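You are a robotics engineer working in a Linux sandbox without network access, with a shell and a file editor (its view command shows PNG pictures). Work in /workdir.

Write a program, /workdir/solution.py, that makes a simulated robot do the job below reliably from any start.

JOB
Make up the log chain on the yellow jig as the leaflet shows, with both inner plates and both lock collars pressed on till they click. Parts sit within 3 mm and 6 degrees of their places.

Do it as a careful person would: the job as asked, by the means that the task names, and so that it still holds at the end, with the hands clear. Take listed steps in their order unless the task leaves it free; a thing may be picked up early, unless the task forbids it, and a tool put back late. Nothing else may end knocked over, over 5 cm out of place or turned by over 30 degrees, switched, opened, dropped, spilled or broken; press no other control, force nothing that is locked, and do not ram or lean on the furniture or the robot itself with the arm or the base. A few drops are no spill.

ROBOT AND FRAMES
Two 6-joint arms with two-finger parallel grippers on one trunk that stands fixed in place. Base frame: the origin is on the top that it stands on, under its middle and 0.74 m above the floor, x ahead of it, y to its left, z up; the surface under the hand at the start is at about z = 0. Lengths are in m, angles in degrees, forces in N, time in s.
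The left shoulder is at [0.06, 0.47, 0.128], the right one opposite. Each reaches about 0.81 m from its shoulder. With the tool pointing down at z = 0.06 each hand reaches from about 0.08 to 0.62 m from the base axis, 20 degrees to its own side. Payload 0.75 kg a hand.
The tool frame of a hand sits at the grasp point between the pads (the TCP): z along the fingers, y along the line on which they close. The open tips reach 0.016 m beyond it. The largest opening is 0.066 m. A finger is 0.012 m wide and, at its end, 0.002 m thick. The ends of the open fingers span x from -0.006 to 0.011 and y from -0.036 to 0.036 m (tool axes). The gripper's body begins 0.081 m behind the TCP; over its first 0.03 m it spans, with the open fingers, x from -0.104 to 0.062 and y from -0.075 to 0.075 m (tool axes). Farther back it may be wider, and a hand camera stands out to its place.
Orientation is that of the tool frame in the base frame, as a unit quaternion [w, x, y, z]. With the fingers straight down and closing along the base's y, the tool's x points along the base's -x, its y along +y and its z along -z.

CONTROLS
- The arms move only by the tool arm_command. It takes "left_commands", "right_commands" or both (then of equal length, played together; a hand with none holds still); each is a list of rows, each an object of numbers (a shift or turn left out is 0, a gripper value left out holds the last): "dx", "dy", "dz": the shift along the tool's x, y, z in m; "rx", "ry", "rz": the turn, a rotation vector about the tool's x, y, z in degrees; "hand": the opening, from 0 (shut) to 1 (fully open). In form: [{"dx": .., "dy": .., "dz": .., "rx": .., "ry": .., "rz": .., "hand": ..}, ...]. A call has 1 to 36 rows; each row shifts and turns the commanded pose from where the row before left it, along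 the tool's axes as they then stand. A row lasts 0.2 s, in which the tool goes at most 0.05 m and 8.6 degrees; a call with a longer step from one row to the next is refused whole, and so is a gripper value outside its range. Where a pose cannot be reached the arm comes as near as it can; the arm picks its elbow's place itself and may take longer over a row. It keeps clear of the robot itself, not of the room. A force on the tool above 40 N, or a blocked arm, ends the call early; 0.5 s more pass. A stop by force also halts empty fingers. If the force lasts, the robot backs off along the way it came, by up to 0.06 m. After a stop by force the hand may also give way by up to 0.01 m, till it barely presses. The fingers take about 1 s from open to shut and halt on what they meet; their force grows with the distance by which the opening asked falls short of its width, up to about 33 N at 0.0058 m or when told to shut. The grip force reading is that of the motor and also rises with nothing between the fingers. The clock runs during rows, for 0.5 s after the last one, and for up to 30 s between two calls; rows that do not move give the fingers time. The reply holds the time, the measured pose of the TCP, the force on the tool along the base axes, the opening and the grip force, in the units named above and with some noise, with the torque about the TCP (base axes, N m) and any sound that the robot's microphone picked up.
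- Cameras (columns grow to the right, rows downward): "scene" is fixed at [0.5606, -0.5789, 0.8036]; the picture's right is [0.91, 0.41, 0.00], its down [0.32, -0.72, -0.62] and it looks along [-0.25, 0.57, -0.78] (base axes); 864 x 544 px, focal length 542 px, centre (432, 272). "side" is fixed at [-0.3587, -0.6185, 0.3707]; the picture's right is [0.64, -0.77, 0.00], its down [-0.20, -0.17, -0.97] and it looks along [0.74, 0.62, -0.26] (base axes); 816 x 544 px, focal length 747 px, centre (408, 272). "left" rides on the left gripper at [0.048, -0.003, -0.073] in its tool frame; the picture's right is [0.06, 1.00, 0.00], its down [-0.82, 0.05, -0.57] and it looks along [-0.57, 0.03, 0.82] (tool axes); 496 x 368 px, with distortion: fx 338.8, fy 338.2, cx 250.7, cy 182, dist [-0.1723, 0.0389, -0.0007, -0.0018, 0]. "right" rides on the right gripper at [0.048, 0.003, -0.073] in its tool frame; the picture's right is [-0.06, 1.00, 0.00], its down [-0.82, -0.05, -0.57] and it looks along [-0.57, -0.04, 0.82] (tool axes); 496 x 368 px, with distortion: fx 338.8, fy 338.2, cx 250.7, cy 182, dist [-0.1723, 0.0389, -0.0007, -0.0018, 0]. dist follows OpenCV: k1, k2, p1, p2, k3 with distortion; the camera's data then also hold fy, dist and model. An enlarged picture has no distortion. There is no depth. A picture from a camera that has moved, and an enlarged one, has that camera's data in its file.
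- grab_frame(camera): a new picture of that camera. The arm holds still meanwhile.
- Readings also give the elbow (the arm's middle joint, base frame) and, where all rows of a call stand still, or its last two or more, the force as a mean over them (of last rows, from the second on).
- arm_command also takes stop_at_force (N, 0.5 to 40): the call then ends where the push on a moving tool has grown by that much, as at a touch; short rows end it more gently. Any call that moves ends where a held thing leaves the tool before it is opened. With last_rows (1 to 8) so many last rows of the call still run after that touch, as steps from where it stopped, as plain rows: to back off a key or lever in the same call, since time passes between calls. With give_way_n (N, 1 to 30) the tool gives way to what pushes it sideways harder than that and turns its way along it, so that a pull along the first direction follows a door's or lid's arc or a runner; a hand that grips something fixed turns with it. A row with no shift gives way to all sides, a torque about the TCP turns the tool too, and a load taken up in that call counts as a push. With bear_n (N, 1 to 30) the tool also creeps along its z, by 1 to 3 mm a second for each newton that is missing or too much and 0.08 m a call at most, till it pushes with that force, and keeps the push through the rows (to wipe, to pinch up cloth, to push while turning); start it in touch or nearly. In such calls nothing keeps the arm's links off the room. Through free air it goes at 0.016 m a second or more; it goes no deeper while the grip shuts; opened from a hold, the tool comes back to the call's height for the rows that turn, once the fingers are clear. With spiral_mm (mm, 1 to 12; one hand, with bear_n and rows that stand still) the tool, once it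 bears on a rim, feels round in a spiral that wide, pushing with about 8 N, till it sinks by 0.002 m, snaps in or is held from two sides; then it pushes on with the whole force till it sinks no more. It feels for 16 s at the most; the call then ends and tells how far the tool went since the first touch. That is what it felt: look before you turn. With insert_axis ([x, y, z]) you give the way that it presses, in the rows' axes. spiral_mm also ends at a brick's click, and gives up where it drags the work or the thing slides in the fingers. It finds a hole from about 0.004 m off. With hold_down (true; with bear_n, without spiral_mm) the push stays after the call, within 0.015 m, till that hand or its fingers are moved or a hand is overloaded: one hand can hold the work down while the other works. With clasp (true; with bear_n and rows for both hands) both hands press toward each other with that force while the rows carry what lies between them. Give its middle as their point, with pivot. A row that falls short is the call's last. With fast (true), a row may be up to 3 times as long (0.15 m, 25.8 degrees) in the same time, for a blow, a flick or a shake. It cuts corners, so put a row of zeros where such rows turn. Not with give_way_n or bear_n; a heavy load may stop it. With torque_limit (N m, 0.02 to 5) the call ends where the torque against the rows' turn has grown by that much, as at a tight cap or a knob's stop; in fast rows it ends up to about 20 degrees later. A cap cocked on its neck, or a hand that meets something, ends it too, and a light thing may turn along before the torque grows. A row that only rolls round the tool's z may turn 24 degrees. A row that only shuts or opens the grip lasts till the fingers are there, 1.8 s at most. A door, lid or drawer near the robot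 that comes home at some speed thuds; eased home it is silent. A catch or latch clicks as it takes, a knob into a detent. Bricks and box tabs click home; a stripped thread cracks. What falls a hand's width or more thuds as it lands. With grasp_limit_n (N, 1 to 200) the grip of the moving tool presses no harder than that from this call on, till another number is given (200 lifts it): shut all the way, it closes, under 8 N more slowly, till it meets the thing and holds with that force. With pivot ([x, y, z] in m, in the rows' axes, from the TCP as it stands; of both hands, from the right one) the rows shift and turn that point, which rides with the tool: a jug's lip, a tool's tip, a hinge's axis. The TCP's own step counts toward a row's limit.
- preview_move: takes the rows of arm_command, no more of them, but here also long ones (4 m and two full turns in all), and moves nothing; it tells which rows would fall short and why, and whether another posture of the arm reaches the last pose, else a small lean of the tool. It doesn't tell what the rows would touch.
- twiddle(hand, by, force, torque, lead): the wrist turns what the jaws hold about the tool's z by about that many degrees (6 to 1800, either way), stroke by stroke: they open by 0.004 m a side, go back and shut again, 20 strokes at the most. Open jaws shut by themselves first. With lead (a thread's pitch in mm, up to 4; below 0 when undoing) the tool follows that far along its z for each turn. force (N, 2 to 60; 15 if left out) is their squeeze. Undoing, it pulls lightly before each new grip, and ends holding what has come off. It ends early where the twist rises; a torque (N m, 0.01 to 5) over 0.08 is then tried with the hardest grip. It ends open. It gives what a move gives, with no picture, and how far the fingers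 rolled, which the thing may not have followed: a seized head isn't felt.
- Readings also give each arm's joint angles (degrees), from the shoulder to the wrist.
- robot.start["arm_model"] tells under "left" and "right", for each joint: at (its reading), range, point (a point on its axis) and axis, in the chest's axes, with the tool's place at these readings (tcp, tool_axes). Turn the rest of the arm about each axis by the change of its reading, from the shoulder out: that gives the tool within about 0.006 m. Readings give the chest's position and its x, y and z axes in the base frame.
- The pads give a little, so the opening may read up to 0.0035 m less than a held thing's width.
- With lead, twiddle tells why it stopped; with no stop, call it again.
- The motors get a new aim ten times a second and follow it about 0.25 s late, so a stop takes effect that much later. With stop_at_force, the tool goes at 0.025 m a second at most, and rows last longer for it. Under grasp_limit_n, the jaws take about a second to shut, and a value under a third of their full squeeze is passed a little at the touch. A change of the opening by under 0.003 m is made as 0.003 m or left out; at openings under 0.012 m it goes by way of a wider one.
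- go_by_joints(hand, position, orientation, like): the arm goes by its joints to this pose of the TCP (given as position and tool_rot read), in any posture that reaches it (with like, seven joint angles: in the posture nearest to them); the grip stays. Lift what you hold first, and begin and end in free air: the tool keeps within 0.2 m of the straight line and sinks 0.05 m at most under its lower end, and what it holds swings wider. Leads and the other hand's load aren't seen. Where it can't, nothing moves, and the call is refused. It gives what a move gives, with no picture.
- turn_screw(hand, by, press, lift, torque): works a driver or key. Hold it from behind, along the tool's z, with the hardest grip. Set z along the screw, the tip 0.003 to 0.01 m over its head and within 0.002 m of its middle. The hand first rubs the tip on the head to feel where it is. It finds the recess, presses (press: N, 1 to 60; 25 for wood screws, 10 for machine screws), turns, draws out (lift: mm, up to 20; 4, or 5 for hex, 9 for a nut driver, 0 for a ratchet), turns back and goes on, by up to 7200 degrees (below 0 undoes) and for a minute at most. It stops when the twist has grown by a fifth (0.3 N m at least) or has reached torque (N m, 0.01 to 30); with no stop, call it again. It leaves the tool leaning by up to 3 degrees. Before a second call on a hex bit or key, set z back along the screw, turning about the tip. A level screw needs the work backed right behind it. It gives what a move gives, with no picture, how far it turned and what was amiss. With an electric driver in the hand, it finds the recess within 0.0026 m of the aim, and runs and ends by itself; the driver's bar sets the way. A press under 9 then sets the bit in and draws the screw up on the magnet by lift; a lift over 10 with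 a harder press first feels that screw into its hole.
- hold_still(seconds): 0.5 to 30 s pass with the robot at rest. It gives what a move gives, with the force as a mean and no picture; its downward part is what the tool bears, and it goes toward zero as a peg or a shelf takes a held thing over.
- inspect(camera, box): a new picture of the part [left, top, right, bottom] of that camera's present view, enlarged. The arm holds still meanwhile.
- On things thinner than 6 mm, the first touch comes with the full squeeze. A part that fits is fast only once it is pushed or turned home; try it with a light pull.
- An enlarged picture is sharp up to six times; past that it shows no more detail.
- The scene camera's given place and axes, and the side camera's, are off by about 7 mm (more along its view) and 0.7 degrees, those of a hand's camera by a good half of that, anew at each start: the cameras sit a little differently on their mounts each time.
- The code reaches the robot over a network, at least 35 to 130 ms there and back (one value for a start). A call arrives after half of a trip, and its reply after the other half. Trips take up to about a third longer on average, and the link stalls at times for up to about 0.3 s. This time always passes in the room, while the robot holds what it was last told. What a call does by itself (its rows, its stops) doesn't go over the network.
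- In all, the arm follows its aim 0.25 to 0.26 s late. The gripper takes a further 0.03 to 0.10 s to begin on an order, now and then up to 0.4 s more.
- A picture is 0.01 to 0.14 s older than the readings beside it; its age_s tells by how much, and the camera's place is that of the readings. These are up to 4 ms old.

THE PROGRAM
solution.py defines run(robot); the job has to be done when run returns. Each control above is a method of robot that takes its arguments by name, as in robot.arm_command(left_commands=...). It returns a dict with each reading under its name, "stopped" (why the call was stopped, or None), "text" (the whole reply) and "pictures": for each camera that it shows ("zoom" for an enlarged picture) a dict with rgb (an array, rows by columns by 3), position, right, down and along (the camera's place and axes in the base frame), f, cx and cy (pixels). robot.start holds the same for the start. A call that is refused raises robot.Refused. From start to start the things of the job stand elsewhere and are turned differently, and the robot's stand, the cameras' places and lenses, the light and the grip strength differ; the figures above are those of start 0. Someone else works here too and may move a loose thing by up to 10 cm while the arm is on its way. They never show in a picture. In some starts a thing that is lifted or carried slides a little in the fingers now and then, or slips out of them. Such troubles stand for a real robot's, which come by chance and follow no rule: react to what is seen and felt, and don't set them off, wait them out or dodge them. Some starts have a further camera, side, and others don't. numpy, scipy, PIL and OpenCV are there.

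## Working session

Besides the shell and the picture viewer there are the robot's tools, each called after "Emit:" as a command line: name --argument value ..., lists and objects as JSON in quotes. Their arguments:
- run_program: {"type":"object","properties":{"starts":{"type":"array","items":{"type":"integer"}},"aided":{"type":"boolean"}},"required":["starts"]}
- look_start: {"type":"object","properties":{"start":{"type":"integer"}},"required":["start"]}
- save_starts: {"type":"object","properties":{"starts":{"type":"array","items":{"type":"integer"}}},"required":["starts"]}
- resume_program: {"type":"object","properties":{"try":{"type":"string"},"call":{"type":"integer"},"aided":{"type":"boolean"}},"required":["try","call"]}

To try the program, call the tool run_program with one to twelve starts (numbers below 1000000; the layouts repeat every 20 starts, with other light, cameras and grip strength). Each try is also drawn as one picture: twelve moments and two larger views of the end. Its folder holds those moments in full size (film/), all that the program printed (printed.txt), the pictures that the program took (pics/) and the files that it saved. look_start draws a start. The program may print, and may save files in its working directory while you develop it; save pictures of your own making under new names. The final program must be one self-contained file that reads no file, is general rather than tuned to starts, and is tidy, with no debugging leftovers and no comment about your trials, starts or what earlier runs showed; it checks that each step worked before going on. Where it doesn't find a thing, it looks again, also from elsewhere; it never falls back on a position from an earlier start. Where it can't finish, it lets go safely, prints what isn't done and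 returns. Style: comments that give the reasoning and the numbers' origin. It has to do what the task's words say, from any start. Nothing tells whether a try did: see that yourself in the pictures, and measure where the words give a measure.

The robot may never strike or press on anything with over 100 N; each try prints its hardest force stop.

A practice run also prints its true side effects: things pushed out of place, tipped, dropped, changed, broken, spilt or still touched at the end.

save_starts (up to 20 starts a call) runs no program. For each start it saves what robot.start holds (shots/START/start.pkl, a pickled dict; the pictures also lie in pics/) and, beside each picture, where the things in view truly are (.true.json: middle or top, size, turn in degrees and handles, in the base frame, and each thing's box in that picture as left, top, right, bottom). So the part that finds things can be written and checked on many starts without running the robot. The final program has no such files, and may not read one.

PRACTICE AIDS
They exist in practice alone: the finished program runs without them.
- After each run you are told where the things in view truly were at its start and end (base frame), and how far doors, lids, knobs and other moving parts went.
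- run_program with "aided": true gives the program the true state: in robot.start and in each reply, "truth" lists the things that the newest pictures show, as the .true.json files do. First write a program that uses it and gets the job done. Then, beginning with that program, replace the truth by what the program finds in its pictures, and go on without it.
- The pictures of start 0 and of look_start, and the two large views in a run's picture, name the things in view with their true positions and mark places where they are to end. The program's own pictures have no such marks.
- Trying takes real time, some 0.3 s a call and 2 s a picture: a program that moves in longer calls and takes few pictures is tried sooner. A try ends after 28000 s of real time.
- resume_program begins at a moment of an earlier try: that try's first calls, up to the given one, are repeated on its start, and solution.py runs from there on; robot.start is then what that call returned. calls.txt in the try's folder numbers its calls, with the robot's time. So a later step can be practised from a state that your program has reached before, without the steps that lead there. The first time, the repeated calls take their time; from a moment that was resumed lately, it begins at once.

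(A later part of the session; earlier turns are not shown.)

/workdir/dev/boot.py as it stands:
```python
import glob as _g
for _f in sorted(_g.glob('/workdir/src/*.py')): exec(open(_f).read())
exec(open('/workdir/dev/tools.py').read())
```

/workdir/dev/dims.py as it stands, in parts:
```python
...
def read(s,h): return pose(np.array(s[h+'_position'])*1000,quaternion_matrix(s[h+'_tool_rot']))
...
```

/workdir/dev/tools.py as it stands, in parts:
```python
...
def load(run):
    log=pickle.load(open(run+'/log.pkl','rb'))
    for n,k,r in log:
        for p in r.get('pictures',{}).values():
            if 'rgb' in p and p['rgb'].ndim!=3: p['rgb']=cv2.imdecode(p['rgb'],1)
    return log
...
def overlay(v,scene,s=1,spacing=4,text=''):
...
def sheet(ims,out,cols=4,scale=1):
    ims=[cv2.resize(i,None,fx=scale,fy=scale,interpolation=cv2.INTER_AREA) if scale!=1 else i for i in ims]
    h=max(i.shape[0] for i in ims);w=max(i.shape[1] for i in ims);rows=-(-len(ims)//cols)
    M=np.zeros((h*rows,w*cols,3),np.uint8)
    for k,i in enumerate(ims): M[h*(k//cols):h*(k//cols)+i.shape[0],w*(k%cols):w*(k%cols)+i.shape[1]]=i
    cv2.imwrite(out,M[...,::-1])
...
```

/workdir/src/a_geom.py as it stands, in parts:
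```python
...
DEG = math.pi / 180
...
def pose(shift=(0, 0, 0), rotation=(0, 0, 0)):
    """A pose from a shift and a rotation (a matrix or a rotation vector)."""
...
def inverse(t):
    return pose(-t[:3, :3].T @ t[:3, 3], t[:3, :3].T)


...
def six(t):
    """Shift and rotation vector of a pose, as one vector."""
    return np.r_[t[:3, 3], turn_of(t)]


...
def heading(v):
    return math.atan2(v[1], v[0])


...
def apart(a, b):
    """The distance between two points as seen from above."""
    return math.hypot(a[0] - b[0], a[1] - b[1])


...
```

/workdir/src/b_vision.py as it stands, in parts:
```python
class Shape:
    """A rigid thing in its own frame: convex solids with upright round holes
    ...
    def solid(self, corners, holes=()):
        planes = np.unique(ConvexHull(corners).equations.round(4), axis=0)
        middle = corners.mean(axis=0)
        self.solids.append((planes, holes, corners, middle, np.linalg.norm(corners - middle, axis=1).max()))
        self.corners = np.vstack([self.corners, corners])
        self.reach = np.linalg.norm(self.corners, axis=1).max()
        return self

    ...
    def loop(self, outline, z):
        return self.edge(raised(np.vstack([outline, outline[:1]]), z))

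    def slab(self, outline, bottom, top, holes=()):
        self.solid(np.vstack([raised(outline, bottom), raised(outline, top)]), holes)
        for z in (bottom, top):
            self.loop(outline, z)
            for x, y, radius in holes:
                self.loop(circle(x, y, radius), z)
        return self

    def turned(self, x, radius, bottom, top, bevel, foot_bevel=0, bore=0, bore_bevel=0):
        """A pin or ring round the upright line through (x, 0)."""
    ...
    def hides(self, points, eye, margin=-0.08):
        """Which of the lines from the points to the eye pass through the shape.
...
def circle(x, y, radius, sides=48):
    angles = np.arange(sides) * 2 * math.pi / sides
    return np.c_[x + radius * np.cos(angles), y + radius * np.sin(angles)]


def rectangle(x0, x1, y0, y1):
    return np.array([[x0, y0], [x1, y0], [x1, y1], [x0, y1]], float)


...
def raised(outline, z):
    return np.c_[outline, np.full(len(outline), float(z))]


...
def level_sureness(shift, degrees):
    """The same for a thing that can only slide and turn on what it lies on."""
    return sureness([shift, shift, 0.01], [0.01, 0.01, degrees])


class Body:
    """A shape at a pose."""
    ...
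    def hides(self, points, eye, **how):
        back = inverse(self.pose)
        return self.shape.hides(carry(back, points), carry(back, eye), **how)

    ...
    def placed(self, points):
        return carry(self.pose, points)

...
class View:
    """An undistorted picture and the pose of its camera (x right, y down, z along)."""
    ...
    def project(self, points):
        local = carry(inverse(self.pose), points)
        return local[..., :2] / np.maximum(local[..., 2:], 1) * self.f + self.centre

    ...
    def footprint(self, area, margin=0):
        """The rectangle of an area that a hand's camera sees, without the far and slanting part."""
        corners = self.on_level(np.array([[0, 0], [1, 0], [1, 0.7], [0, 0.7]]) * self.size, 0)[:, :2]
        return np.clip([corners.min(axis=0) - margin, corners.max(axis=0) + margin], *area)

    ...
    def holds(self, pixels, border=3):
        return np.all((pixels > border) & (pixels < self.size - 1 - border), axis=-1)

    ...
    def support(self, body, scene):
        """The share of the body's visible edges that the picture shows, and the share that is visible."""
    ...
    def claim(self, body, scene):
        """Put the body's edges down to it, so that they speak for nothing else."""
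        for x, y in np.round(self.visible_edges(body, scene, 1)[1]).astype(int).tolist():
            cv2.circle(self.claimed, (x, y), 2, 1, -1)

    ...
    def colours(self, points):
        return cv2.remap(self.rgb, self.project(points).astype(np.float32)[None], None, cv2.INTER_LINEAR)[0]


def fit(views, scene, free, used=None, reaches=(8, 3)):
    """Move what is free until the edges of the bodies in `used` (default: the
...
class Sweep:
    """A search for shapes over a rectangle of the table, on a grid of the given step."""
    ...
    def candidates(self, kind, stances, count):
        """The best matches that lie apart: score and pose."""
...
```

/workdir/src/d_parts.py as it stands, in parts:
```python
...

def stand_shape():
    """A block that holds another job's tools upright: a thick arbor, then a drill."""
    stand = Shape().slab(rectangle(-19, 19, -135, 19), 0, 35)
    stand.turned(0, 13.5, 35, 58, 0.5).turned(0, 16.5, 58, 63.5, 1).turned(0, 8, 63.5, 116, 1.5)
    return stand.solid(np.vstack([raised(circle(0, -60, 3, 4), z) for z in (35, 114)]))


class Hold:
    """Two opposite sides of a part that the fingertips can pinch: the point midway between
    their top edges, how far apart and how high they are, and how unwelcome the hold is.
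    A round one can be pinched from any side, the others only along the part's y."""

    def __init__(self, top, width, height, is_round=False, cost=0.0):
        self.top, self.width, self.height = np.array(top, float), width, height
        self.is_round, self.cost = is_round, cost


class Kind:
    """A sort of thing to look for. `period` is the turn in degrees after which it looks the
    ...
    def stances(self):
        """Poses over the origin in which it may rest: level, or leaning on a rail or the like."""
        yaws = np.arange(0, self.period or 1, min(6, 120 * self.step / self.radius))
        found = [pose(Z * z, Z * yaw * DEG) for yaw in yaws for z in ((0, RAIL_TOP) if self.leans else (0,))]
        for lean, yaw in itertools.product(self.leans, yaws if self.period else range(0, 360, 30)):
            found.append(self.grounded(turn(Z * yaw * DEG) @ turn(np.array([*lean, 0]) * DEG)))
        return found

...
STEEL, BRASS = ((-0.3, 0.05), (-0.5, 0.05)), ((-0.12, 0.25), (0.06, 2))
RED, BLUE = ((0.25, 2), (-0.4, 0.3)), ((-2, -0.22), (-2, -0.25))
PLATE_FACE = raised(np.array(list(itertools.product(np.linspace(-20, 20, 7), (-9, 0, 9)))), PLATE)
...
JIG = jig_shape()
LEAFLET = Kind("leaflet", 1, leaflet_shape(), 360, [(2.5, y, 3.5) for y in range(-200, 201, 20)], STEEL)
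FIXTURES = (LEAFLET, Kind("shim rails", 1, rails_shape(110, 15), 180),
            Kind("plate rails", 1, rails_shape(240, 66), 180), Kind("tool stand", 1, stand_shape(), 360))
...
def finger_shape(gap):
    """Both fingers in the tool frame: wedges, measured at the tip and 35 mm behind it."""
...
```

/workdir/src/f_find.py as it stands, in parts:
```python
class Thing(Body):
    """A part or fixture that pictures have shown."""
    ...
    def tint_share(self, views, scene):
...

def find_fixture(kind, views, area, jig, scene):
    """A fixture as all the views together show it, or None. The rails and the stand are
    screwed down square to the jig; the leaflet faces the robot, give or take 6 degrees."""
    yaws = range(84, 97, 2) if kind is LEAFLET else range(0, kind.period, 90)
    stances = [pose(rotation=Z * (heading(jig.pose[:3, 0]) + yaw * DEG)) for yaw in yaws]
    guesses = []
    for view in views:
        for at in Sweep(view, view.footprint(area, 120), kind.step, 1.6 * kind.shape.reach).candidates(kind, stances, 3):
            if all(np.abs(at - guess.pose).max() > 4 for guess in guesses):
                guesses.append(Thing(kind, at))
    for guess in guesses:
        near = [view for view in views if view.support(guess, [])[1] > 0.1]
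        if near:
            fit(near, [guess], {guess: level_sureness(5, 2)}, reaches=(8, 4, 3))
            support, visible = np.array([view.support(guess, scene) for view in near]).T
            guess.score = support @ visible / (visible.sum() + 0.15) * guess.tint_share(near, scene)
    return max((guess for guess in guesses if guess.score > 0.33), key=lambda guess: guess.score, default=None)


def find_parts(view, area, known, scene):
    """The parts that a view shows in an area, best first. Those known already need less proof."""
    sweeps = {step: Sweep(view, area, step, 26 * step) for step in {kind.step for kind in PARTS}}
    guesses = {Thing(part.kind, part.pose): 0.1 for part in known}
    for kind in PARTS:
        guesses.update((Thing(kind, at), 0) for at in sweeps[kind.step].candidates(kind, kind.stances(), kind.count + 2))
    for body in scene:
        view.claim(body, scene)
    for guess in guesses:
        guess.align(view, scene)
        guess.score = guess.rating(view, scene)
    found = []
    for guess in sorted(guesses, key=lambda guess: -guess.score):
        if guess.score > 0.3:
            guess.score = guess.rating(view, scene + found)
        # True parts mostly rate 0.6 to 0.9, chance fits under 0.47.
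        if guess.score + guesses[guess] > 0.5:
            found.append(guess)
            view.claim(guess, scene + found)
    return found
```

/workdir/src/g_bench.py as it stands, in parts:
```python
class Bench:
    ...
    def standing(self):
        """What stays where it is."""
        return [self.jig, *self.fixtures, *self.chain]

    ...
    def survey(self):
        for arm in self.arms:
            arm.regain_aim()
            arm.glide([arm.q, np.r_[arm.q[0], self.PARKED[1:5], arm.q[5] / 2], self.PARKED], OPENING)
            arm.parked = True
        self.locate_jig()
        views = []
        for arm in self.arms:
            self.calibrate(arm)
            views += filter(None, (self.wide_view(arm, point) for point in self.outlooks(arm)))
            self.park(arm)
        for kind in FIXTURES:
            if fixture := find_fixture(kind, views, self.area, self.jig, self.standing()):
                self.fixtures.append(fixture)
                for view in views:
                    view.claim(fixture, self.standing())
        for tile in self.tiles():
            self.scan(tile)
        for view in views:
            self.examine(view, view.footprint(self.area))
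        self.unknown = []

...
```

Emit:
run_program --starts '[3,10,17,19]' --aided true

```text
start 3: the program ran to its end; ended at 128 s after 80 calls; force stops 0; side effects: none; picture: runs/014_start3/film.png
truly, at the start (base frame, m): pin link middle [0.047, 0.238, 0.029], turned -172.0 degrees; bush link middle [0.12, -0.032, 0.017], turned 76.0 degrees; chain roller middle [0.437, 0.312, 0.013], turned 41.0 degrees; chain roller middle [0.204, 0.278, 0.013], turned 24.0 degrees; brass shim middle [0.45, 0.389, 0.001], turned -158.0 degrees; bush link middle [0.354, 0.301, 0.017], turned -110.0 degrees; chain roller middle [0.382, 0.169, 0.013], turned -161.0 degrees; chain roller middle [0.226, 0.032, 0.013], turned -130.0 degrees; brass shim middle [0.067, 0.167, 0.001], turned 137.0 degrees; spur plate middle [0.427, -0.183, 0.013], turned -89.0 degrees; inner plate middle [0.199, -0.095, 0.009], turned -89.0 degrees; lock collar middle [0.405, -0.008, 0.006], turned 98.0 degrees; inner plate middle [0.28, -0.2, 0.013], turned -91.0 degrees; lock collar middle [0.345, -0.093, 0.006], turned 173.0 degrees; leaflet middle [0.596, 0.082, 0.133], turned -91.0 degrees; sanding arbor middle [0.255, -0.33, 0.061], turned -90.0 degrees
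truly, at the end (base frame, m): pin link middle [0.047, 0.238, 0.029], turned -172.0 degrees; bush link middle [0.12, -0.032, 0.017], turned 76.0 degrees; chain roller middle [0.437, 0.312, 0.013], turned 41.0 degrees; chain roller middle [0.204, 0.278, 0.013], turned 24.0 degrees; brass shim middle [0.45, 0.389, 0.001], turned -158.0 degrees; bush link middle [0.354, 0.301, 0.017], turned -110.0 degrees; chain roller middle [0.382, 0.169, 0.013], turned -161.0 degrees; chain roller middle [0.226, 0.032, 0.013], turned -130.0 degrees; brass shim middle [0.067, 0.167, 0.001], turned 137.0 degrees; spur plate middle [0.427, -0.183, 0.013], turned -89.0 degrees; inner plate middle [0.199, -0.095, 0.009], turned -89.0 degrees; lock collar middle [0.405, -0.008, 0.006], turned 98.0 degrees; inner plate middle [0.28, -0.2, 0.013], turned -91.0 degrees; lock collar middle [0.345, -0.093, 0.006], turned 173.0 degrees; pilot drill middle [0.255, -0.39, 0.059], turned 90.0 degrees; thumb screw middle [0.255, -0.44, 0.034], turned 90.0 degrees
leafl 0.39 [194   3] -2; shim  0.42 [111  53] -91; plate 0.41 [   6 -235] -1; missing [] weak []
real 322 cpu 68

start 10: the program ran to its end; ended at 129 s after 80 calls; force stops 0; side effects: none; picture: runs/014_start10/film.png
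truly, at the start (base frame, m): pin link middle [0.241, 0.283, 0.029], turned 4.0 degrees; bush link middle [0.14, 0.116, 0.017], turned 11.0 degrees; chain roller middle [0.216, 0.2, 0.013], turned 56.0 degrees; chain roller middle [0.389, 0.162, 0.013], turned -109.0 degrees; brass shim middle [0.544, 0.224, 0.001], turned 59.0 degrees; bush link middle [0.309, 0.189, 0.017], turned 43.0 degrees; chain roller middle [0.179, 0.032, 0.013], turned -167.0 degrees; chain roller middle [0.402, -0.124, 0.013], turned 171.0 degrees; brass shim middle [0.384, -0.074, 0.012], turned 40.0 degrees; spur plate middle [0.43, -0.261, 0.014], turned -102.0 degrees; inner plate middle [0.166, -0.27, 0.002], turned -71.0 degrees; lock collar middle [0.391, -0.076, 0.006], turned 116.0 degrees; inner plate middle [0.193, -0.147, 0.002], turned -119.0 degrees; lock collar middle [0.376, -0.176, 0.006], turned -49.0 degrees; sanding arbor middle [0.255, -0.43, 0.061], turned -90.0 degrees; leaflet middle [0.589, -0.025, 0.133], turned -90.0 degrees
truly, at the end (base frame, m): pin link middle [0.241, 0.283, 0.029], turned 4.0 degrees; bush link middle [0.14, 0.116, 0.017], turned 11.0 degrees; chain roller middle [0.216, 0.2, 0.013], turned 56.0 degrees; chain roller middle [0.389, 0.162, 0.013], turned -109.0 degrees; brass shim middle [0.544, 0.224, 0.001], turned 59.0 degrees; bush link middle [0.309, 0.189, 0.017], turned 43.0 degrees; chain roller middle [0.179, 0.032, 0.013], turned -167.0 degrees; chain roller middle [0.402, -0.124, 0.013], turned 171.0 degrees; brass shim middle [0.384, -0.074, 0.012], turned 40.0 degrees; spur plate middle [0.43, -0.261, 0.014], turned -102.0 degrees; inner plate middle [0.166, -0.27, 0.002], turned -71.0 degrees; lock collar middle [0.391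, -0.076, 0.006], turned 116.0 degrees; inner plate middle [0.193, -0.147, 0.002], turned -119.0 degrees; lock collar middle [0.376, -0.176, 0.006], turned -49.0 degrees; pilot drill middle [0.255, -0.49, 0.059], turned 90.0 degrees; sanding arbor middle [0.255, -0.43, 0.061], turned -90.0 degrees
leafl 0.44 [189   1] 0; shim  0.48 [111  54] -90; plate 0.48 [  10 -235] 0; tool  0.46 [ -52 -405] 0; missing ['lock collar'] weak [('spur ', 0.3)]
real 336 cpu 72

start 17: the program ran to its end; ended at 127 s after 80 calls; force stops 0; side effects: none; picture: runs/014_start17/film.png
truly, at the start (base frame, m): pin link middle [0.153, -0.005, 0.029], turned 93.0 degrees; bush link middle [0.129, 0.122, 0.017], turned -131.0 degrees; chain roller middle [0.431, -0.07, 0.013], turned 69.0 degrees; chain roller middle [0.47, 0.224, 0.013], turned -70.0 degrees; brass shim middle [0.323, 0.095, 0.013], turned 142.0 degrees; bush link middle [0.255, -0.023, 0.017], turned 109.0 degrees; chain roller middle [0.266, -0.114, 0.013], turned -11.0 degrees; chain roller middle [0.116, -0.154, 0.013], turned 125.0 degrees; brass shim middle [0.327, 0.175, 0.001], turned -99.0 degrees; spur plate middle [0.458, -0.172, 0.014], turned -90.0 degrees; inner plate middle [0.305, -0.204, 0.014], turned -89.0 degrees; lock collar middle [0.484, -0.031, 0.006], turned -6.0 degrees; inner plate middle [0.362, -0.246, 0.014], turned -90.0 degrees; lock collar middle [0.553, -0.274, 0.006], turned 99.0 degrees; sanding arbor middle [0.305, -0.38, 0.061], turned -90.0 degrees; wide washer middle [0.435, -0.4, 0.014], turned 90.0 degrees
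truly, at the end (base frame, m): pin link middle [0.153, -0.005, 0.029], turned 93.0 degrees; bush link middle [0.129, 0.122, 0.017], turned -131.0 degrees; chain roller middle [0.431, -0.07, 0.013], turned 69.0 degrees; chain roller middle [0.47, 0.224, 0.013], turned -70.0 degrees; brass shim middle [0.323, 0.095, 0.013], turned 142.0 degrees; bush link middle [0.255, -0.023, 0.017], turned 109.0 degrees; chain roller middle [0.266, -0.114, 0.013], turned -11.0 degrees; chain roller middle [0.116, -0.154, 0.013], turned 125.0 degrees; brass shim middle [0.327, 0.175, 0.001], turned -99.0 degrees; spur plate middle [0.458, -0.172, 0.014], turned -90.0 degrees; inner plate middle [0.305, -0.204, 0.014], turned -89.0 degrees; lock collar middle [0.484, -0.031, 0.006], turned -6.0 degrees; inner plate middle [0.362, -0.246, 0.014], turned -90.0 degrees; lock collar middle [0.553, -0.274, 0.006], turned 99.0 degrees; pilot drill middle [0.305, -0.44, 0.059], turned 90.0 degrees; thumb screw middle [0.305, -0.49, 0.034], turned 90.0 degrees
leafl 0.46 [189 -12] -1; shim  0.44 [110  52] -90; plate 0.35 [   9 -235] 0; tool  0.45 [ -53 -405] -1; missing ['shim'] weak []
real 335 cpu 71

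start 19: the program ran to its end; ended at 135 s after 80 calls; force stops 0; side effects: none; picture: runs/014_start19/film.png
truly, at the start (base frame, m): pin link middle [0.389, 0.244, 0.029], turned 52.0 degrees; bush link middle [0.237, 0.201, 0.017], turned -14.0 degrees; chain roller middle [0.354, 0.164, 0.013], turned -6.0 degrees; chain roller middle [0.276, -0.059, 0.013], turned 150.0 degrees; brass shim middle [0.447, -0.177, 0.001], turned 108.0 degrees; bush link middle [0.432, 0.098, 0.017], turned -88.0 degrees; chain roller middle [0.505, -0.037, 0.013], turned 177.0 degrees; chain roller middle [0.221, -0.111, 0.013], turned 50.0 degrees; brass shim middle [0.311, 0.064, 0.008], turned -86.0 degrees; spur plate middle [0.46, -0.264, 0.014], turned -85.0 degrees; inner plate middle [0.252, -0.26, 0.009], turned -90.0 degrees; lock collar middle [0.466, 0.224, 0.006], turned -158.0 degrees; inner plate middle [0.364, -0.265, 0.014], turned -90.0 degrees; lock collar middle [0.45, -0.116, 0.006], turned -136.0 degrees; sanding arbor middle [0.305, -0.43, 0.061], turned -90.0 degrees; wide washer middle [0.435, -0.45, 0.014], turned 90.0 degrees
truly, at the end (base frame, m): pin link middle [0.389, 0.244, 0.029], turned 52.0 degrees; bush link middle [0.237, 0.201, 0.017], turned -14.0 degrees; chain roller middle [0.354, 0.164, 0.013], turned -6.0 degrees; chain roller middle [0.276, -0.059, 0.013], turned 150.0 degrees; brass shim middle [0.447, -0.177, 0.001], turned 108.0 degrees; bush link middle [0.432, 0.098, 0.017], turned -88.0 degrees; chain roller middle [0.505, -0.037, 0.013], turned 177.0 degrees; chain roller middle [0.221, -0.111, 0.013], turned 50.0 degrees; brass shim middle [0.311, 0.064, 0.008], turned -86.0 degrees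; spur plate middle [0.46, -0.264, 0.014], turned -85.0 degrees; inner plate middle [0.252, -0.26, 0.009], turned -90.0 degrees; lock collar middle [0.466, 0.224, 0.006], turned -158.0 degrees; inner plate middle [0.364, -0.265, 0.014], turned -90.0 degrees; lock collar middle [0.45, -0.116, 0.006], turned -136.0 degrees; pilot drill middle [0.305, -0.49, 0.059], turned 90.0 degrees; sanding arbor middle [0.305, -0.43, 0.061], turned -90.0 degrees
leafl 0.41 [198   6] -1; shim  0.48 [111  55] -91; plate 0.36 [   3 -234] -1; tool  0.49 [ -61 -402] -1; missing [] weak []
real 335 cpu 69
```

```bash
cd /workdir && cat >> dev/data.py <<'E'
def open2(run):
    log=load(run);notes=pickle.load(open(run+'/notes.pkl','rb'));tab={n[2]:n[5] for n in notes if n[1]=='errors'};V={}
    st=[n[6] for n in notes if n[1]=='errors']
    for n in notes:
        if n[1]=='look':
            v=View(log[n[0]][2]['pictures']['zoom'],n[3],tab.get(n[2]));v.blinds=[Body(finger_shape(round(n[5],1)),n[4])];v.side=n[2];V[n[0]]=v
        if n[1]=='scene':
            v=View(log[n[0]][2]['pictures']['zoom'],n[2],st[0] if st else None);v.side='scene';V[n[0]]=v
    jig=[Body(JIG,n[4]) for n in notes if n[1]=='errors']
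    return log,notes,V,jig[0] if jig else None
def survey_views(notes,V):
    out=[]
    for n in notes:
        if n[1]=='errors': out+=[V[i] for i in V if n[0]<i<=n[0]+15 and V[i].side==n[2]][:7]
    return out
E
cat > tmp/t5.py <<'E'
exec(open('/workdir/dev/boot.py').read());exec(open('dev/data.py').read());import time
ims=[]
for run in ('runs/014_start3','runs/014_start17'):
    log,notes,V,jig=open2(run);W=survey_views(notes,V);area=np.array([[10,-480],[600,480]],float);j=jig.pose
    F=[Thing(FIXTURES[2],j@pose((235,10,0),Z*90*DEG)),Thing(FIXTURES[3],j@pose((405,-50,0),Z*90*DEG)),Thing(FIXTURES[1],j@pose((-55,110,0)))]
    for f in F: print([np.round(v.support(f,[]),2).tolist() for v in W if v.support(f,[])[1]>.1])
    ims+=[overlay(v,F,1,5) for v in W[7:]]+[overlay(W[0],F)]
sheet(ims,'tmp/o.png',4,1)
E
OPENBLAS_NUM_THREADS=1 python3 tmp/t5.py
```

```text
[[0.27, 1.0], [0.38, 0.7], [0.43, 0.94], [0.42, 0.4], [0.34, 0.77], [0.48, 0.44]]
[[0.44, 0.48], [0.28, 1.0], [0.26, 1.0], [0.3, 0.75]]
[[0.5, 0.47], [0.55, 1.0], [0.48, 1.0], [0.34, 1.0], [0.25, 0.92]]
[[0.34, 1.0], [0.18, 0.58], [0.35, 0.77], [0.31, 0.6], [0.56, 0.16], [0.46, 1.0], [0.32, 0.46]]
[[0.57, 0.43], [0.44, 0.77], [0.45, 0.97], [0.3, 0.6]]
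[[0.53, 0.39], [0.53, 1.0], [0.39, 0.73], [0.58, 0.67], [0.31, 1.0], [0.39, 1.0]]
```

View /workdir/tmp/o.png

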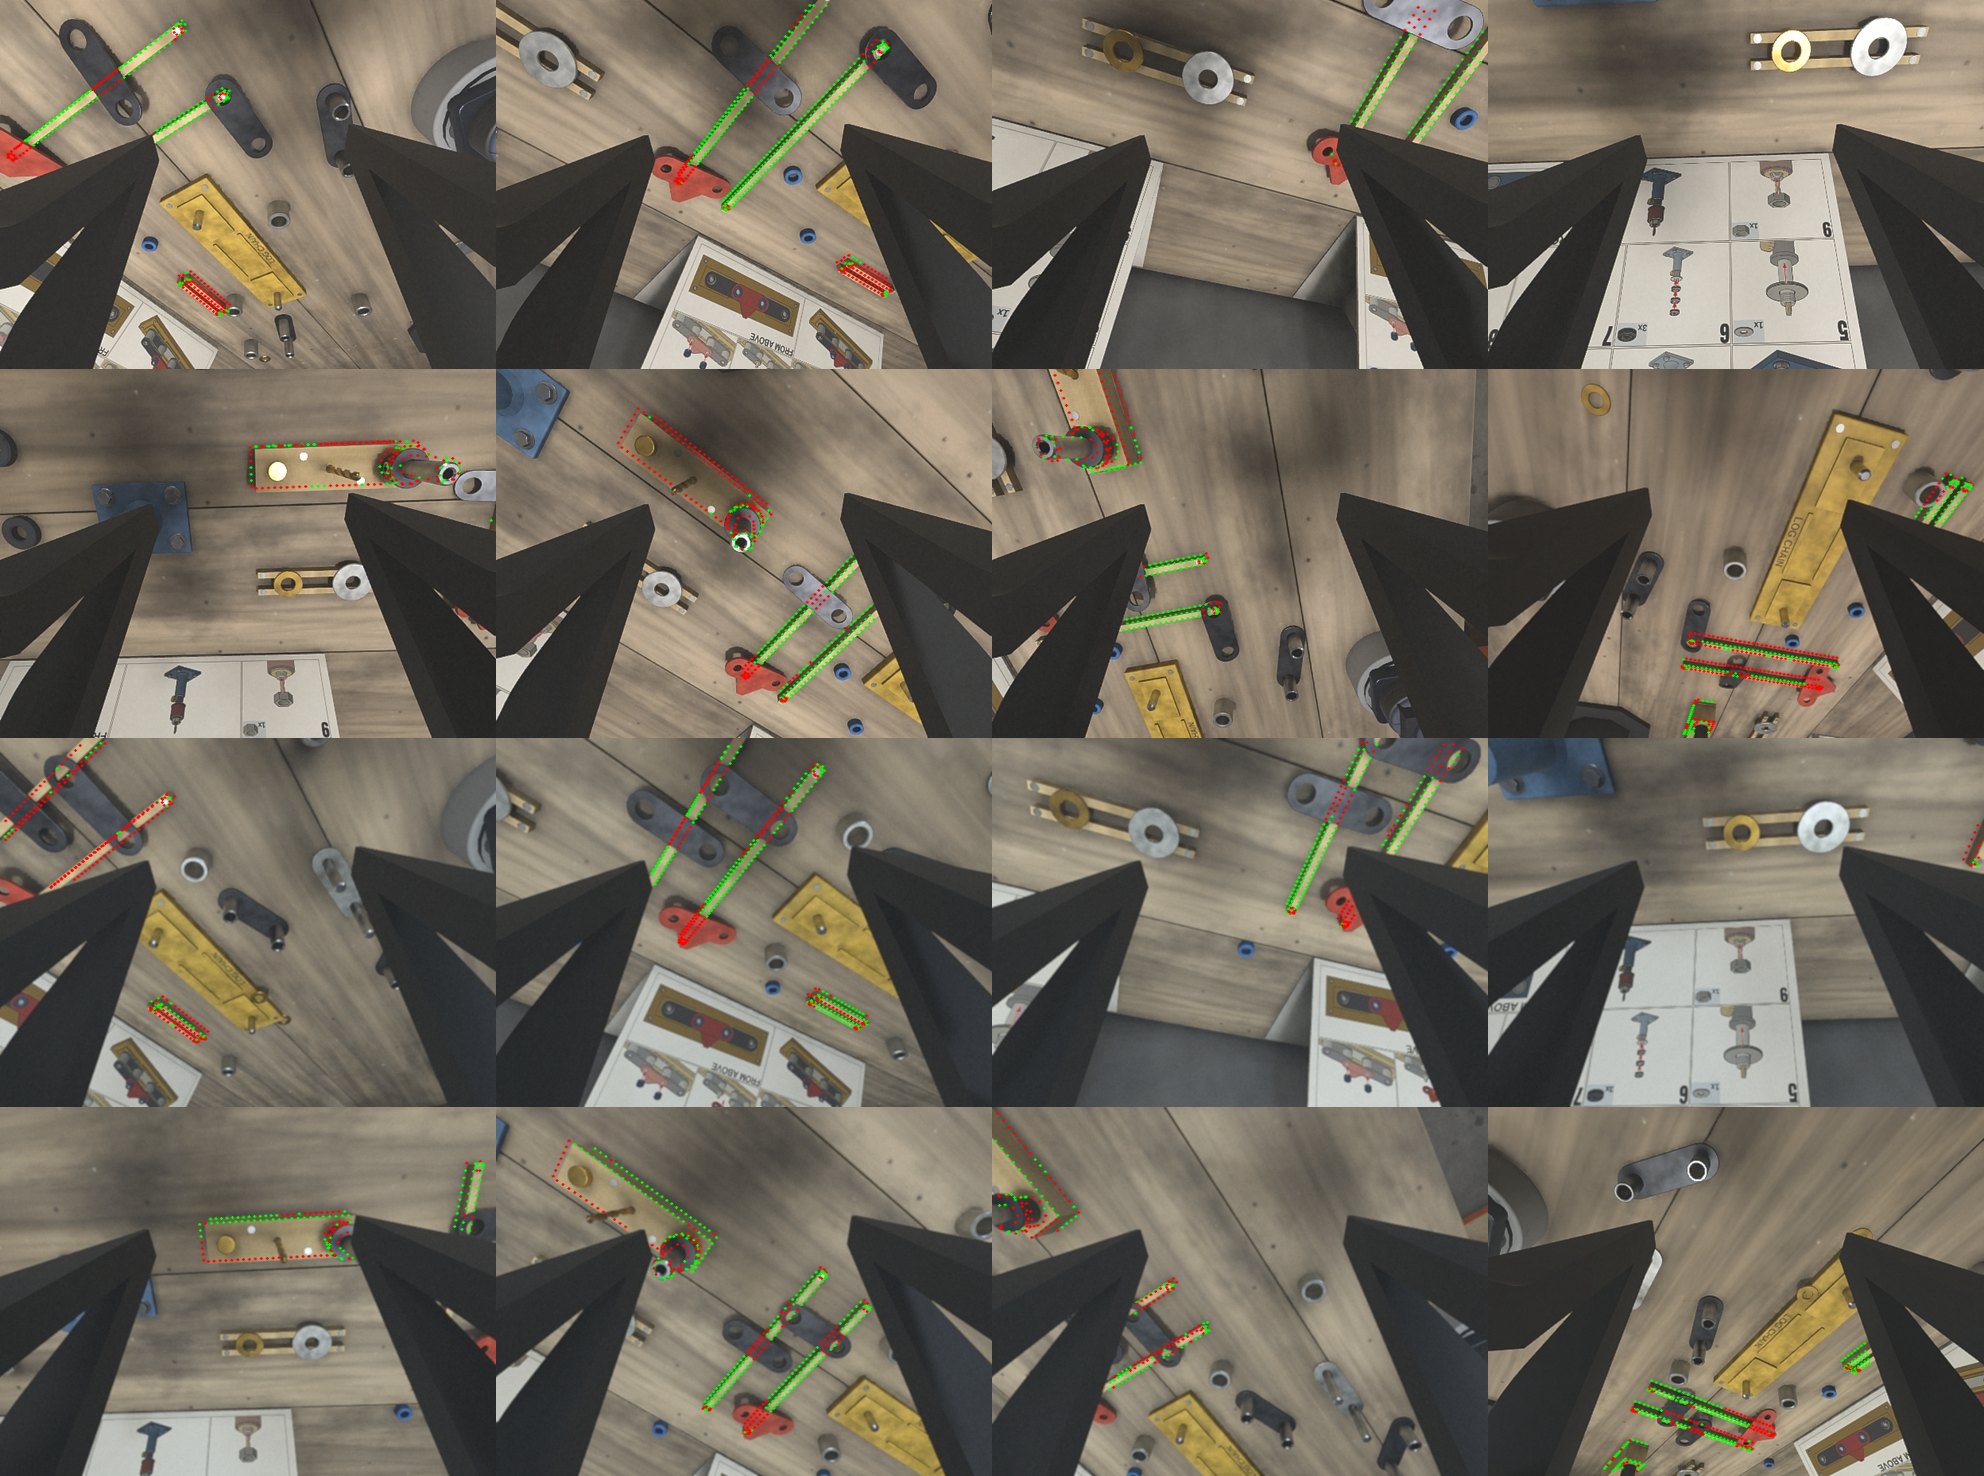

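```bash
cd /workdir && cat > tmp/t5.py <<'E'
exec(open('/workdir/dev/boot.py').read());exec(open('dev/data.py').read());import time
ims=[]
for run in ('runs/014_start3','runs/014_start10'):
    log,notes,V,jig=open2(run);W=survey_views(notes,V);area=np.array([[10,-480],[600,480]],float);j=jig.pose
    for v in W[11:14]:
        f=Thing(FIXTURES[3],j@pose((405,-50,0),Z*90*DEG));fit([v],[f],{f:level_sureness(3,1)},reaches=(8,4,3))
        c=(v.project(f.placed([0,-45,50]))*3).astype(int);im=np.pad(overlay(v,[f],3,7,''),((400,400),(400,400),(0,0)));ims.append(im[c[1]+150:c[1]+650,c[0]+100:c[0]+700]);print(v.support(f,[]),six(inverse(j)@f.pose)[:2])
sheet(ims,'tmp/o.png',3,1)
print([t for r in log for t in r[2].get('truth',[]) if t['name'] in('sanding arbor','pilot drill')][-2:])
E
OPENBLAS_NUM_THREADS=1 python3 tmp/t5.py
```

```text
(0.5813343650760937, np.float64(1.0)) [404.27 -47.39]
(0.5218504892268454, np.float64(1.0)) [405.39 -47.32]
(0.5844321970902596, np.float64(0.754601226993865)) [406.18 -46.64]
(0.532755499621689, np.float64(1.0)) [403.98 -50.41]
(0.5314842139468592, np.float64(0.8726114649681529)) [406.24 -49.72]
(0.433606954328317, np.float64(0.5542168674698795)) [404.69 -49.62]
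[{'name': 'pilot drill', 'centre': [0.255, -0.49, 0.059], 'size': [0.006, 0.006, 0.11], 'yaw': 90.0, 'tilt': 0, 'foot_top_z': [0.004, 0.114]}, {'name': 'sanding arbor', 'centre': [0.255, -0.43, 0.061], 'size': [0.033, 0.033, 0.11], 'yaw': -90.0, 'tilt': 0, 'foot_top_z': [0.006, 0.116]}]
```

View /workdir/tmp/o.png

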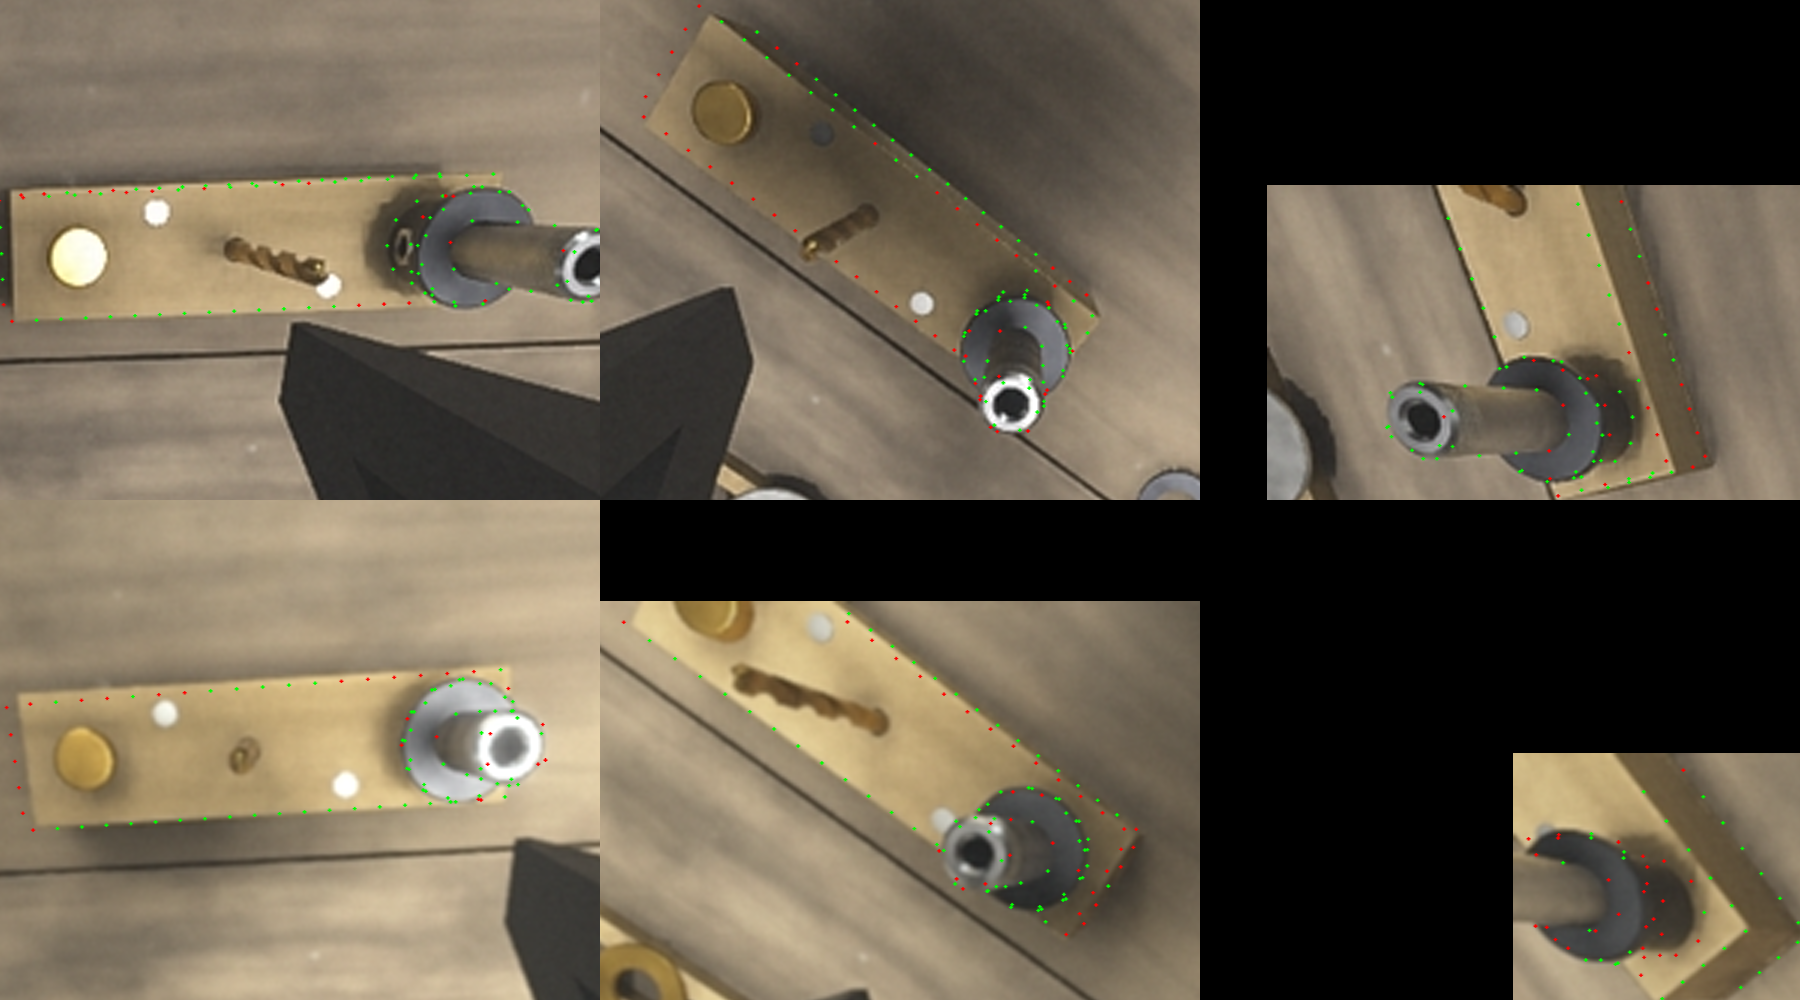

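```bash
cd /workdir && python3 - <<'E'
p='src/d_parts.py';s=open(p).read()
old=s[s.index('def stand_shape():'):s.index('class Hold:')]
new='''def stand_shape():
    """A block that holds another job's tools upright: an arbor, a drill and a thumb screw."""
    stand = Shape().slab(rectangle(-20, 130, -20, 20), 0, 35).turned(110, 9, 35, 41, 0.5)
    stand.turned(0, 12, 35, 58, 0.5).turned(0, 16.5, 58, 63.5, 0.5).turned(0, 8, 63.5, 116, 0.5).loop(circle(0, 0, 4), 116)
    return stand.solid(np.vstack([raised(circle(60, 0, 3, 4), z) for z in (35, 114)]))


'''
s=s.replace(old,new).replace('LEAFLET = Kind("leaflet", 1,','LEAFLET = Kind("leaflet", 2,')
open(p,'w').write(s)
p='src/f_find.py';s=open(p).read()
old=s[s.index('def find_fixture('):s.index('def find_parts(')]
new='''def find_fixtures(kind, views, area, jig, scene):
    """The fixtures of a kind, as all the views together show them. The rails and the stand are
    screwed down square to the jig; a leaflet faces the robot, give or take 6 degrees."""
    yaws = range(84, 97, 2) if kind is LEAFLET else range(0, kind.period, 90)
    stances = [pose(rotation=Z * (heading(jig.pose[:3, 0]) + yaw * DEG)) for yaw in yaws]
    guesses = []
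    for view in views:
        for at in Sweep(view, view.footprint(area, 120), kind.step, 1.6 * kind.shape.reach).candidates(kind, stances, 3):
            if all(np.abs(at - guess.pose).max() > 4 for guess in guesses):
                guesses.append(Thing(kind, at))
    for guess in guesses:
        near = [view for view in views if view.support(guess, [])[1] > 0.15]
        fit(near, [guess], {guess: level_sureness(5, 2)}, reaches=(8, 4, 3))
        total, weight = 0, 0.15
        for view in near:
            # Far from the jig the views disagree by a mm or two, so each may shift it a little.
            own = Body(kind.shape, guess.pose)
            fit([view], [own], {own: level_sureness(1.5, 0.4)}, reaches=(4, 3))
            support, visible = view.support(own, scene)
            visible *= min(1, 350 / np.linalg.norm(guess.middle - view.eye)) ** 3
            total, weight = total + support * visible, weight + visible
        guess.score = total / weight * guess.tint_share(near, scene)
    found = []
    for guess in sorted(guesses, key=lambda guess: -guess.score):
        if guess.score > 0.33 and all(apart(guess.middle, other.middle) > 1.4 * kind.radius for other in found):
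            found.append(guess)
    return found[:kind.count]


'''
s=s.replace(old,new)
open(p,'w').write(s)
p='src/g_bench.py';s=open(p).read()
s=s.replace('''            if fixture := find_fixture(kind, views, self.area, self.jig, self.standing()):
''','''            for fixture in find_fixtures(kind, views, self.area + [[0, -300], [0, 300]], self.jig, self.standing()):
''')
open(p,'w').write(s)
E
cat > tmp/t5.py <<'E'
exec(open('/workdir/dev/boot.py').read());exec(open('dev/data.py').read());import time
exec(open('src/f_find.py').read().replace('return found[:kind.count]','return found').replace('> 0.33','> 0.15').replace('1.4 * kind.radius','(300 if kind is LEAFLET else 8)'))
ims=[]
for run in sorted(glob.glob('runs/014_*'))[int(sys.argv[1])::2]:
    log,notes,V,jig=open2(run);W=survey_views(notes,V);area=np.array([[10,-780],[600,780]],float);j=jig.pose;S=[jig]
    for kind in FIXTURES:
        t=time.time();F=find_fixtures(kind,W,area,jig,S)
        print(run[9:],kind.name,*['%.2f %d,%d,%d;'%(f.score,*(f.pose[:2,3]-j[:2,3]),round(heading(f.pose[:3,0])/DEG)) for f in F[:4]],'%.0fs'%(time.time()-t))
        for f in F[:kind.count]:
            S.append(f)
            for v in W: v.claim(f,S)
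    f=[f for f in S[1:] if f.kind.name=='plate rails'][0]
    for v in W[7:9]:
        for x in (-115,115):
            c=(v.project(f.placed([x,0,12]))*4).astype(int);im=np.pad(overlay(v,[f],4,3,''),((800,800),(800,800),(0,0)))[c[1]+600:c[1]+1000,c[0]+600:c[0]+1000]
            if im.shape[:2]==(400,400): ims.append(im)
sheet(ims,'tmp/o%s.png'%sys.argv[1],4,1)
E
export OPENBLAS_NUM_THREADS=1; python3 tmp/t5.py 0 & python3 tmp/t5.py 1; wait
```

```text
start17 leaflet 0.52 188,0,-1; 0.38 187,-311,0; 6s
start17 shim rails 0.53 110,52,-90; 0.46 110,43,-89; 0.45 110,60,-90; 0.35 20,-195,-1; 2s
start17 plate rails 0.46 9,-235,0; 0.33 -41,-234,0; 0.31 -11,-234,0; 0.31 -25,-234,0; 4s
start17 tool stand 0.59 -52,-405,-91; 0.26 181,-115,88; 0.22 -14,-3,-90; 0.22 -54,-554,89; 3s
start3 leaflet 0.50 180,-667,-1; 0.46 188,-247,-1; 6s
start3 shim rails 0.53 111,53,-91; 0.44 110,43,-91; 0.33 117,63,-91; 0.31 194,161,-89; 2s
start3 plate rails 0.51 5,-234,-1; 0.41 -2,-234,-1; 0.39 -24,-234,-1; 0.39 18,-234,-1; 3s
start3 tool stand 0.59 -56,-404,-91; 0.29 -58,-503,89; 0.29 -59,-527,89; 0.23 -12,93,-90; 3s
start10 leaflet 0.55 189,0,0; 0.46 186,-410,-1; 0.42 191,406,-1; 7s
start10 shim rails 0.53 110,54,-90; 0.34 95,52,-90; 0.33 110,82,-90; 0.32 -58,-275,0; 2s
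start10 plate rails 0.58 9,-235,0; 0.48 -8,-235,0; 0.47 -29,-235,0; 0.46 18,-235,0; 3s
start10 tool stand 0.60 -51,-405,-90; 0.30 -52,-515,89; 0.24 -51,-441,-91; 0.23 212,371,-92; 4s
start19 leaflet 0.44 198,5,-1; 0.40 182,-357,-2; 0.33 -214,-160,-1; 0.25 25,386,1; 6s
start19 shim rails 0.52 111,54,-91; 0.39 110,36,-91; 0.36 118,60,-91; 0.32 63,-472,-91; 2s
start19 plate rails 0.51 2,-234,-1; 0.41 24,-234,-1; 0.38 -19,-233,-1; 0.37 -41,-233,-1; 3s
start19 tool stand 0.67 -60,-402,-91; 0.37 -61,-512,89; 0.25 1,304,-93; 0.22 202,-154,89; 3s
```

View /workdir/tmp/o1.png

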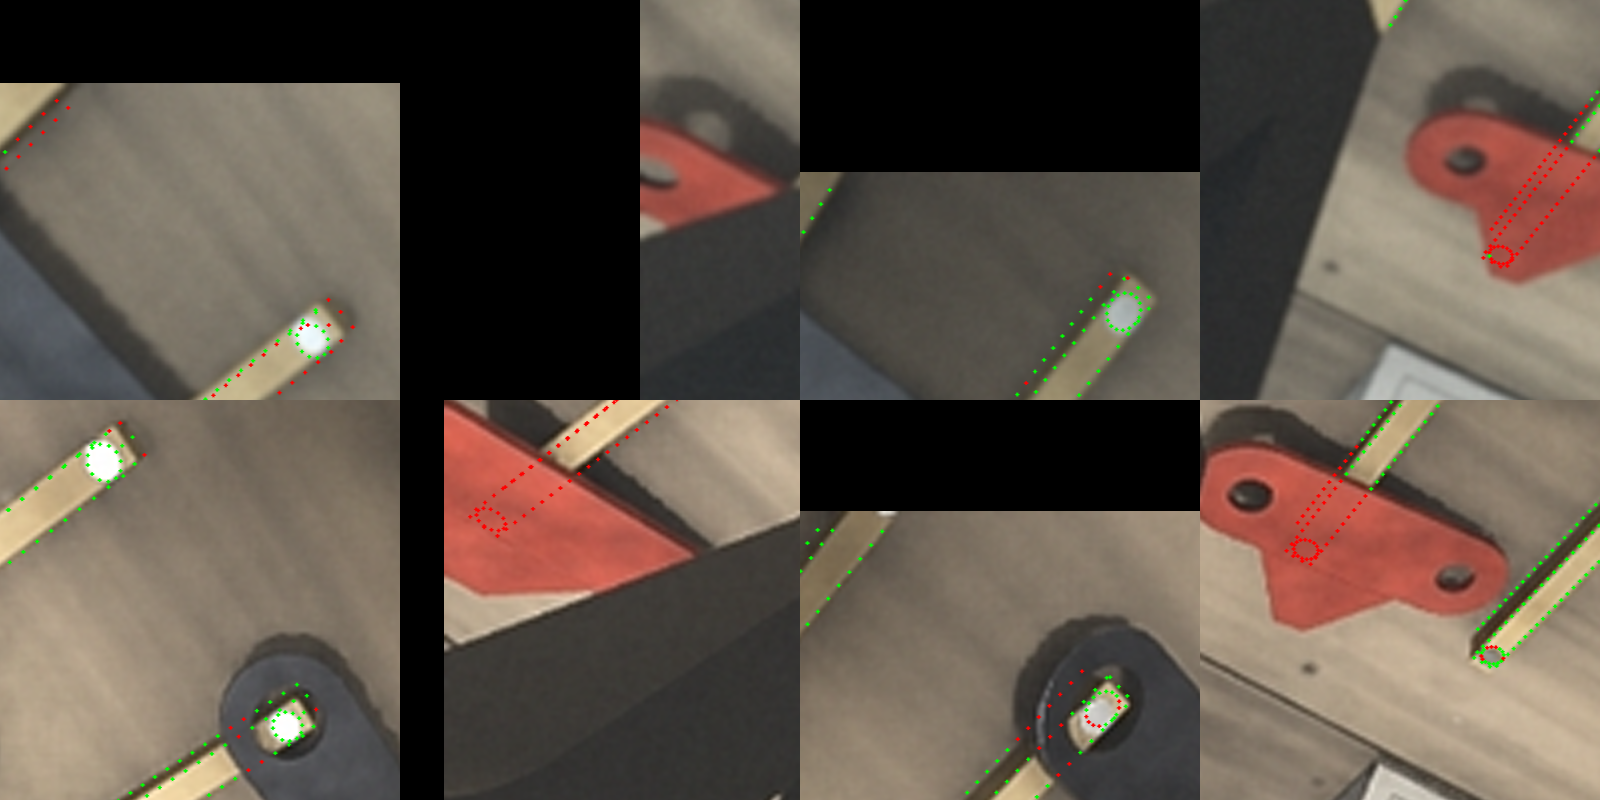

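```bash
cd /workdir && cat > tmp/t6.py <<'E'
exec(open('/workdir/dev/boot.py').read());exec(open('dev/data.py').read());import time
for run,(x,y,a) in zip(sorted(glob.glob('runs/014_*')),((189,0,0),(188,0,-1),(198,5,-1),(194,3,-2))):
    log,notes,V,jig=open2(run);W=survey_views(notes,V);j=jig.pose
    for dx in (0,-40):
        f=Thing(LEAFLET,pose(j[:3,3]+(x+dx,y,0),Z*a*DEG));P=f.placed([(u*.59,y,u*.81) for y in range(-200,201,20) for u in ((5,) if dx else (5,10,30,60,100))]);C=[]
        for v in W:
            s=v.holds(v.project(P))&~v.blinds[0].hides(P,v.eye,margin=1);c=v.colours(P)[s];l=np.log(c+8.)-np.log(v.table+8.);C+=list(np.c_[-np.diff(l),l[:,1]])
        print(run,dx,len(C),np.percentile(C,[10,30,50,70,90],axis=0).T.round(2).tolist())
E
export OPENBLAS_NUM_THREADS=1; python3 tmp/t6.py
```

```text
runs/014_start10 0 372 [[-0.1, -0.09, -0.09, -0.07, 0.08], [-0.2, -0.18, -0.17, -0.15, 0.22], [-0.4, -0.13, 0.16, 0.25, 0.32]]
runs/014_start10 -40 96 [[-0.03, -0.02, -0.01, -0.0, 0.0], [-0.1, -0.08, -0.07, -0.07, -0.06], [-0.03, 0.05, 0.09, 0.14, 0.25]]
runs/014_start17 0 357 [[-0.09, -0.08, -0.08, -0.07, 0.07], [-0.2, -0.18, -0.16, -0.15, 0.16], [-0.31, -0.11, 0.27, 0.36, 0.41]]
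runs/014_start17 -40 91 [[-0.02, -0.01, -0.01, -0.01, -0.0], [-0.1, -0.09, -0.06, -0.05, -0.04], [0.08, 0.14, 0.19, 0.26, 0.32]]
runs/014_start19 0 304 [[-0.1, -0.1, -0.09, -0.08, 0.07], [-0.18, -0.16, -0.15, -0.13, 0.22], [-0.4, -0.1, 0.24, 0.31, 0.39]]
runs/014_start19 -40 76 [[-0.02, -0.01, -0.01, -0.01, -0.0], [-0.06, -0.05, -0.04, -0.03, -0.03], [0.02, 0.1, 0.13, 0.15, 0.18]]
runs/014_start3 0 308 [[-0.08, -0.08, -0.07, -0.05, 0.07], [-0.18, -0.18, -0.16, -0.14, 0.08], [-0.43, -0.25, 0.18, 0.27, 0.39]]
runs/014_start3 -40 80 [[-0.01, -0.01, -0.01, -0.0, 0.0], [-0.09, -0.08, -0.08, -0.07, -0.06], [0.05, 0.12, 0.17, 0.21, 0.27]]
```

```bash
cd /workdir && python3 - <<'E'
p='src/d_parts.py';s=open(p).read()
s=s.replace("[(2.5, y, 3.5) for y in range(-200, 201, 20)], STEEL)","[(3.5, y, 5) for y in range(-200, 201, 20)], PAPER)")
s=s.replace("RED, BLUE =","PAPER = ((-0.3, -0.035), (-0.5, -0.1))\nRED, BLUE =")
open(p,'w').write(s)
p='src/f_find.py';s=open(p).read()
s=s.replace("guess.tint_share(near, scene)\n","guess.tint_share(near, scene) ** 2\n")
open(p,'w').write(s)
E
sed -i 's/for kind in FIXTURES:/for kind in FIXTURES[:1]:/; /^    f=\[f for f in S/,$d' tmp/t5.py; sed -i 's/(300 if kind is LEAFLET else 8)/100/' tmp/t5.py
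export OPENBLAS_NUM_THREADS=1; python3 tmp/t5.py 0 & python3 tmp/t5.py 1; wait
```

```text
start17 leaflet 0.52 188,0,-1; 5s
start3 leaflet 0.50 180,-667,-1; 0.38 204,-10,-3; 5s
start10 leaflet 0.55 189,0,0; 6s
start19 leaflet 0.44 198,5,-1; 5s
```

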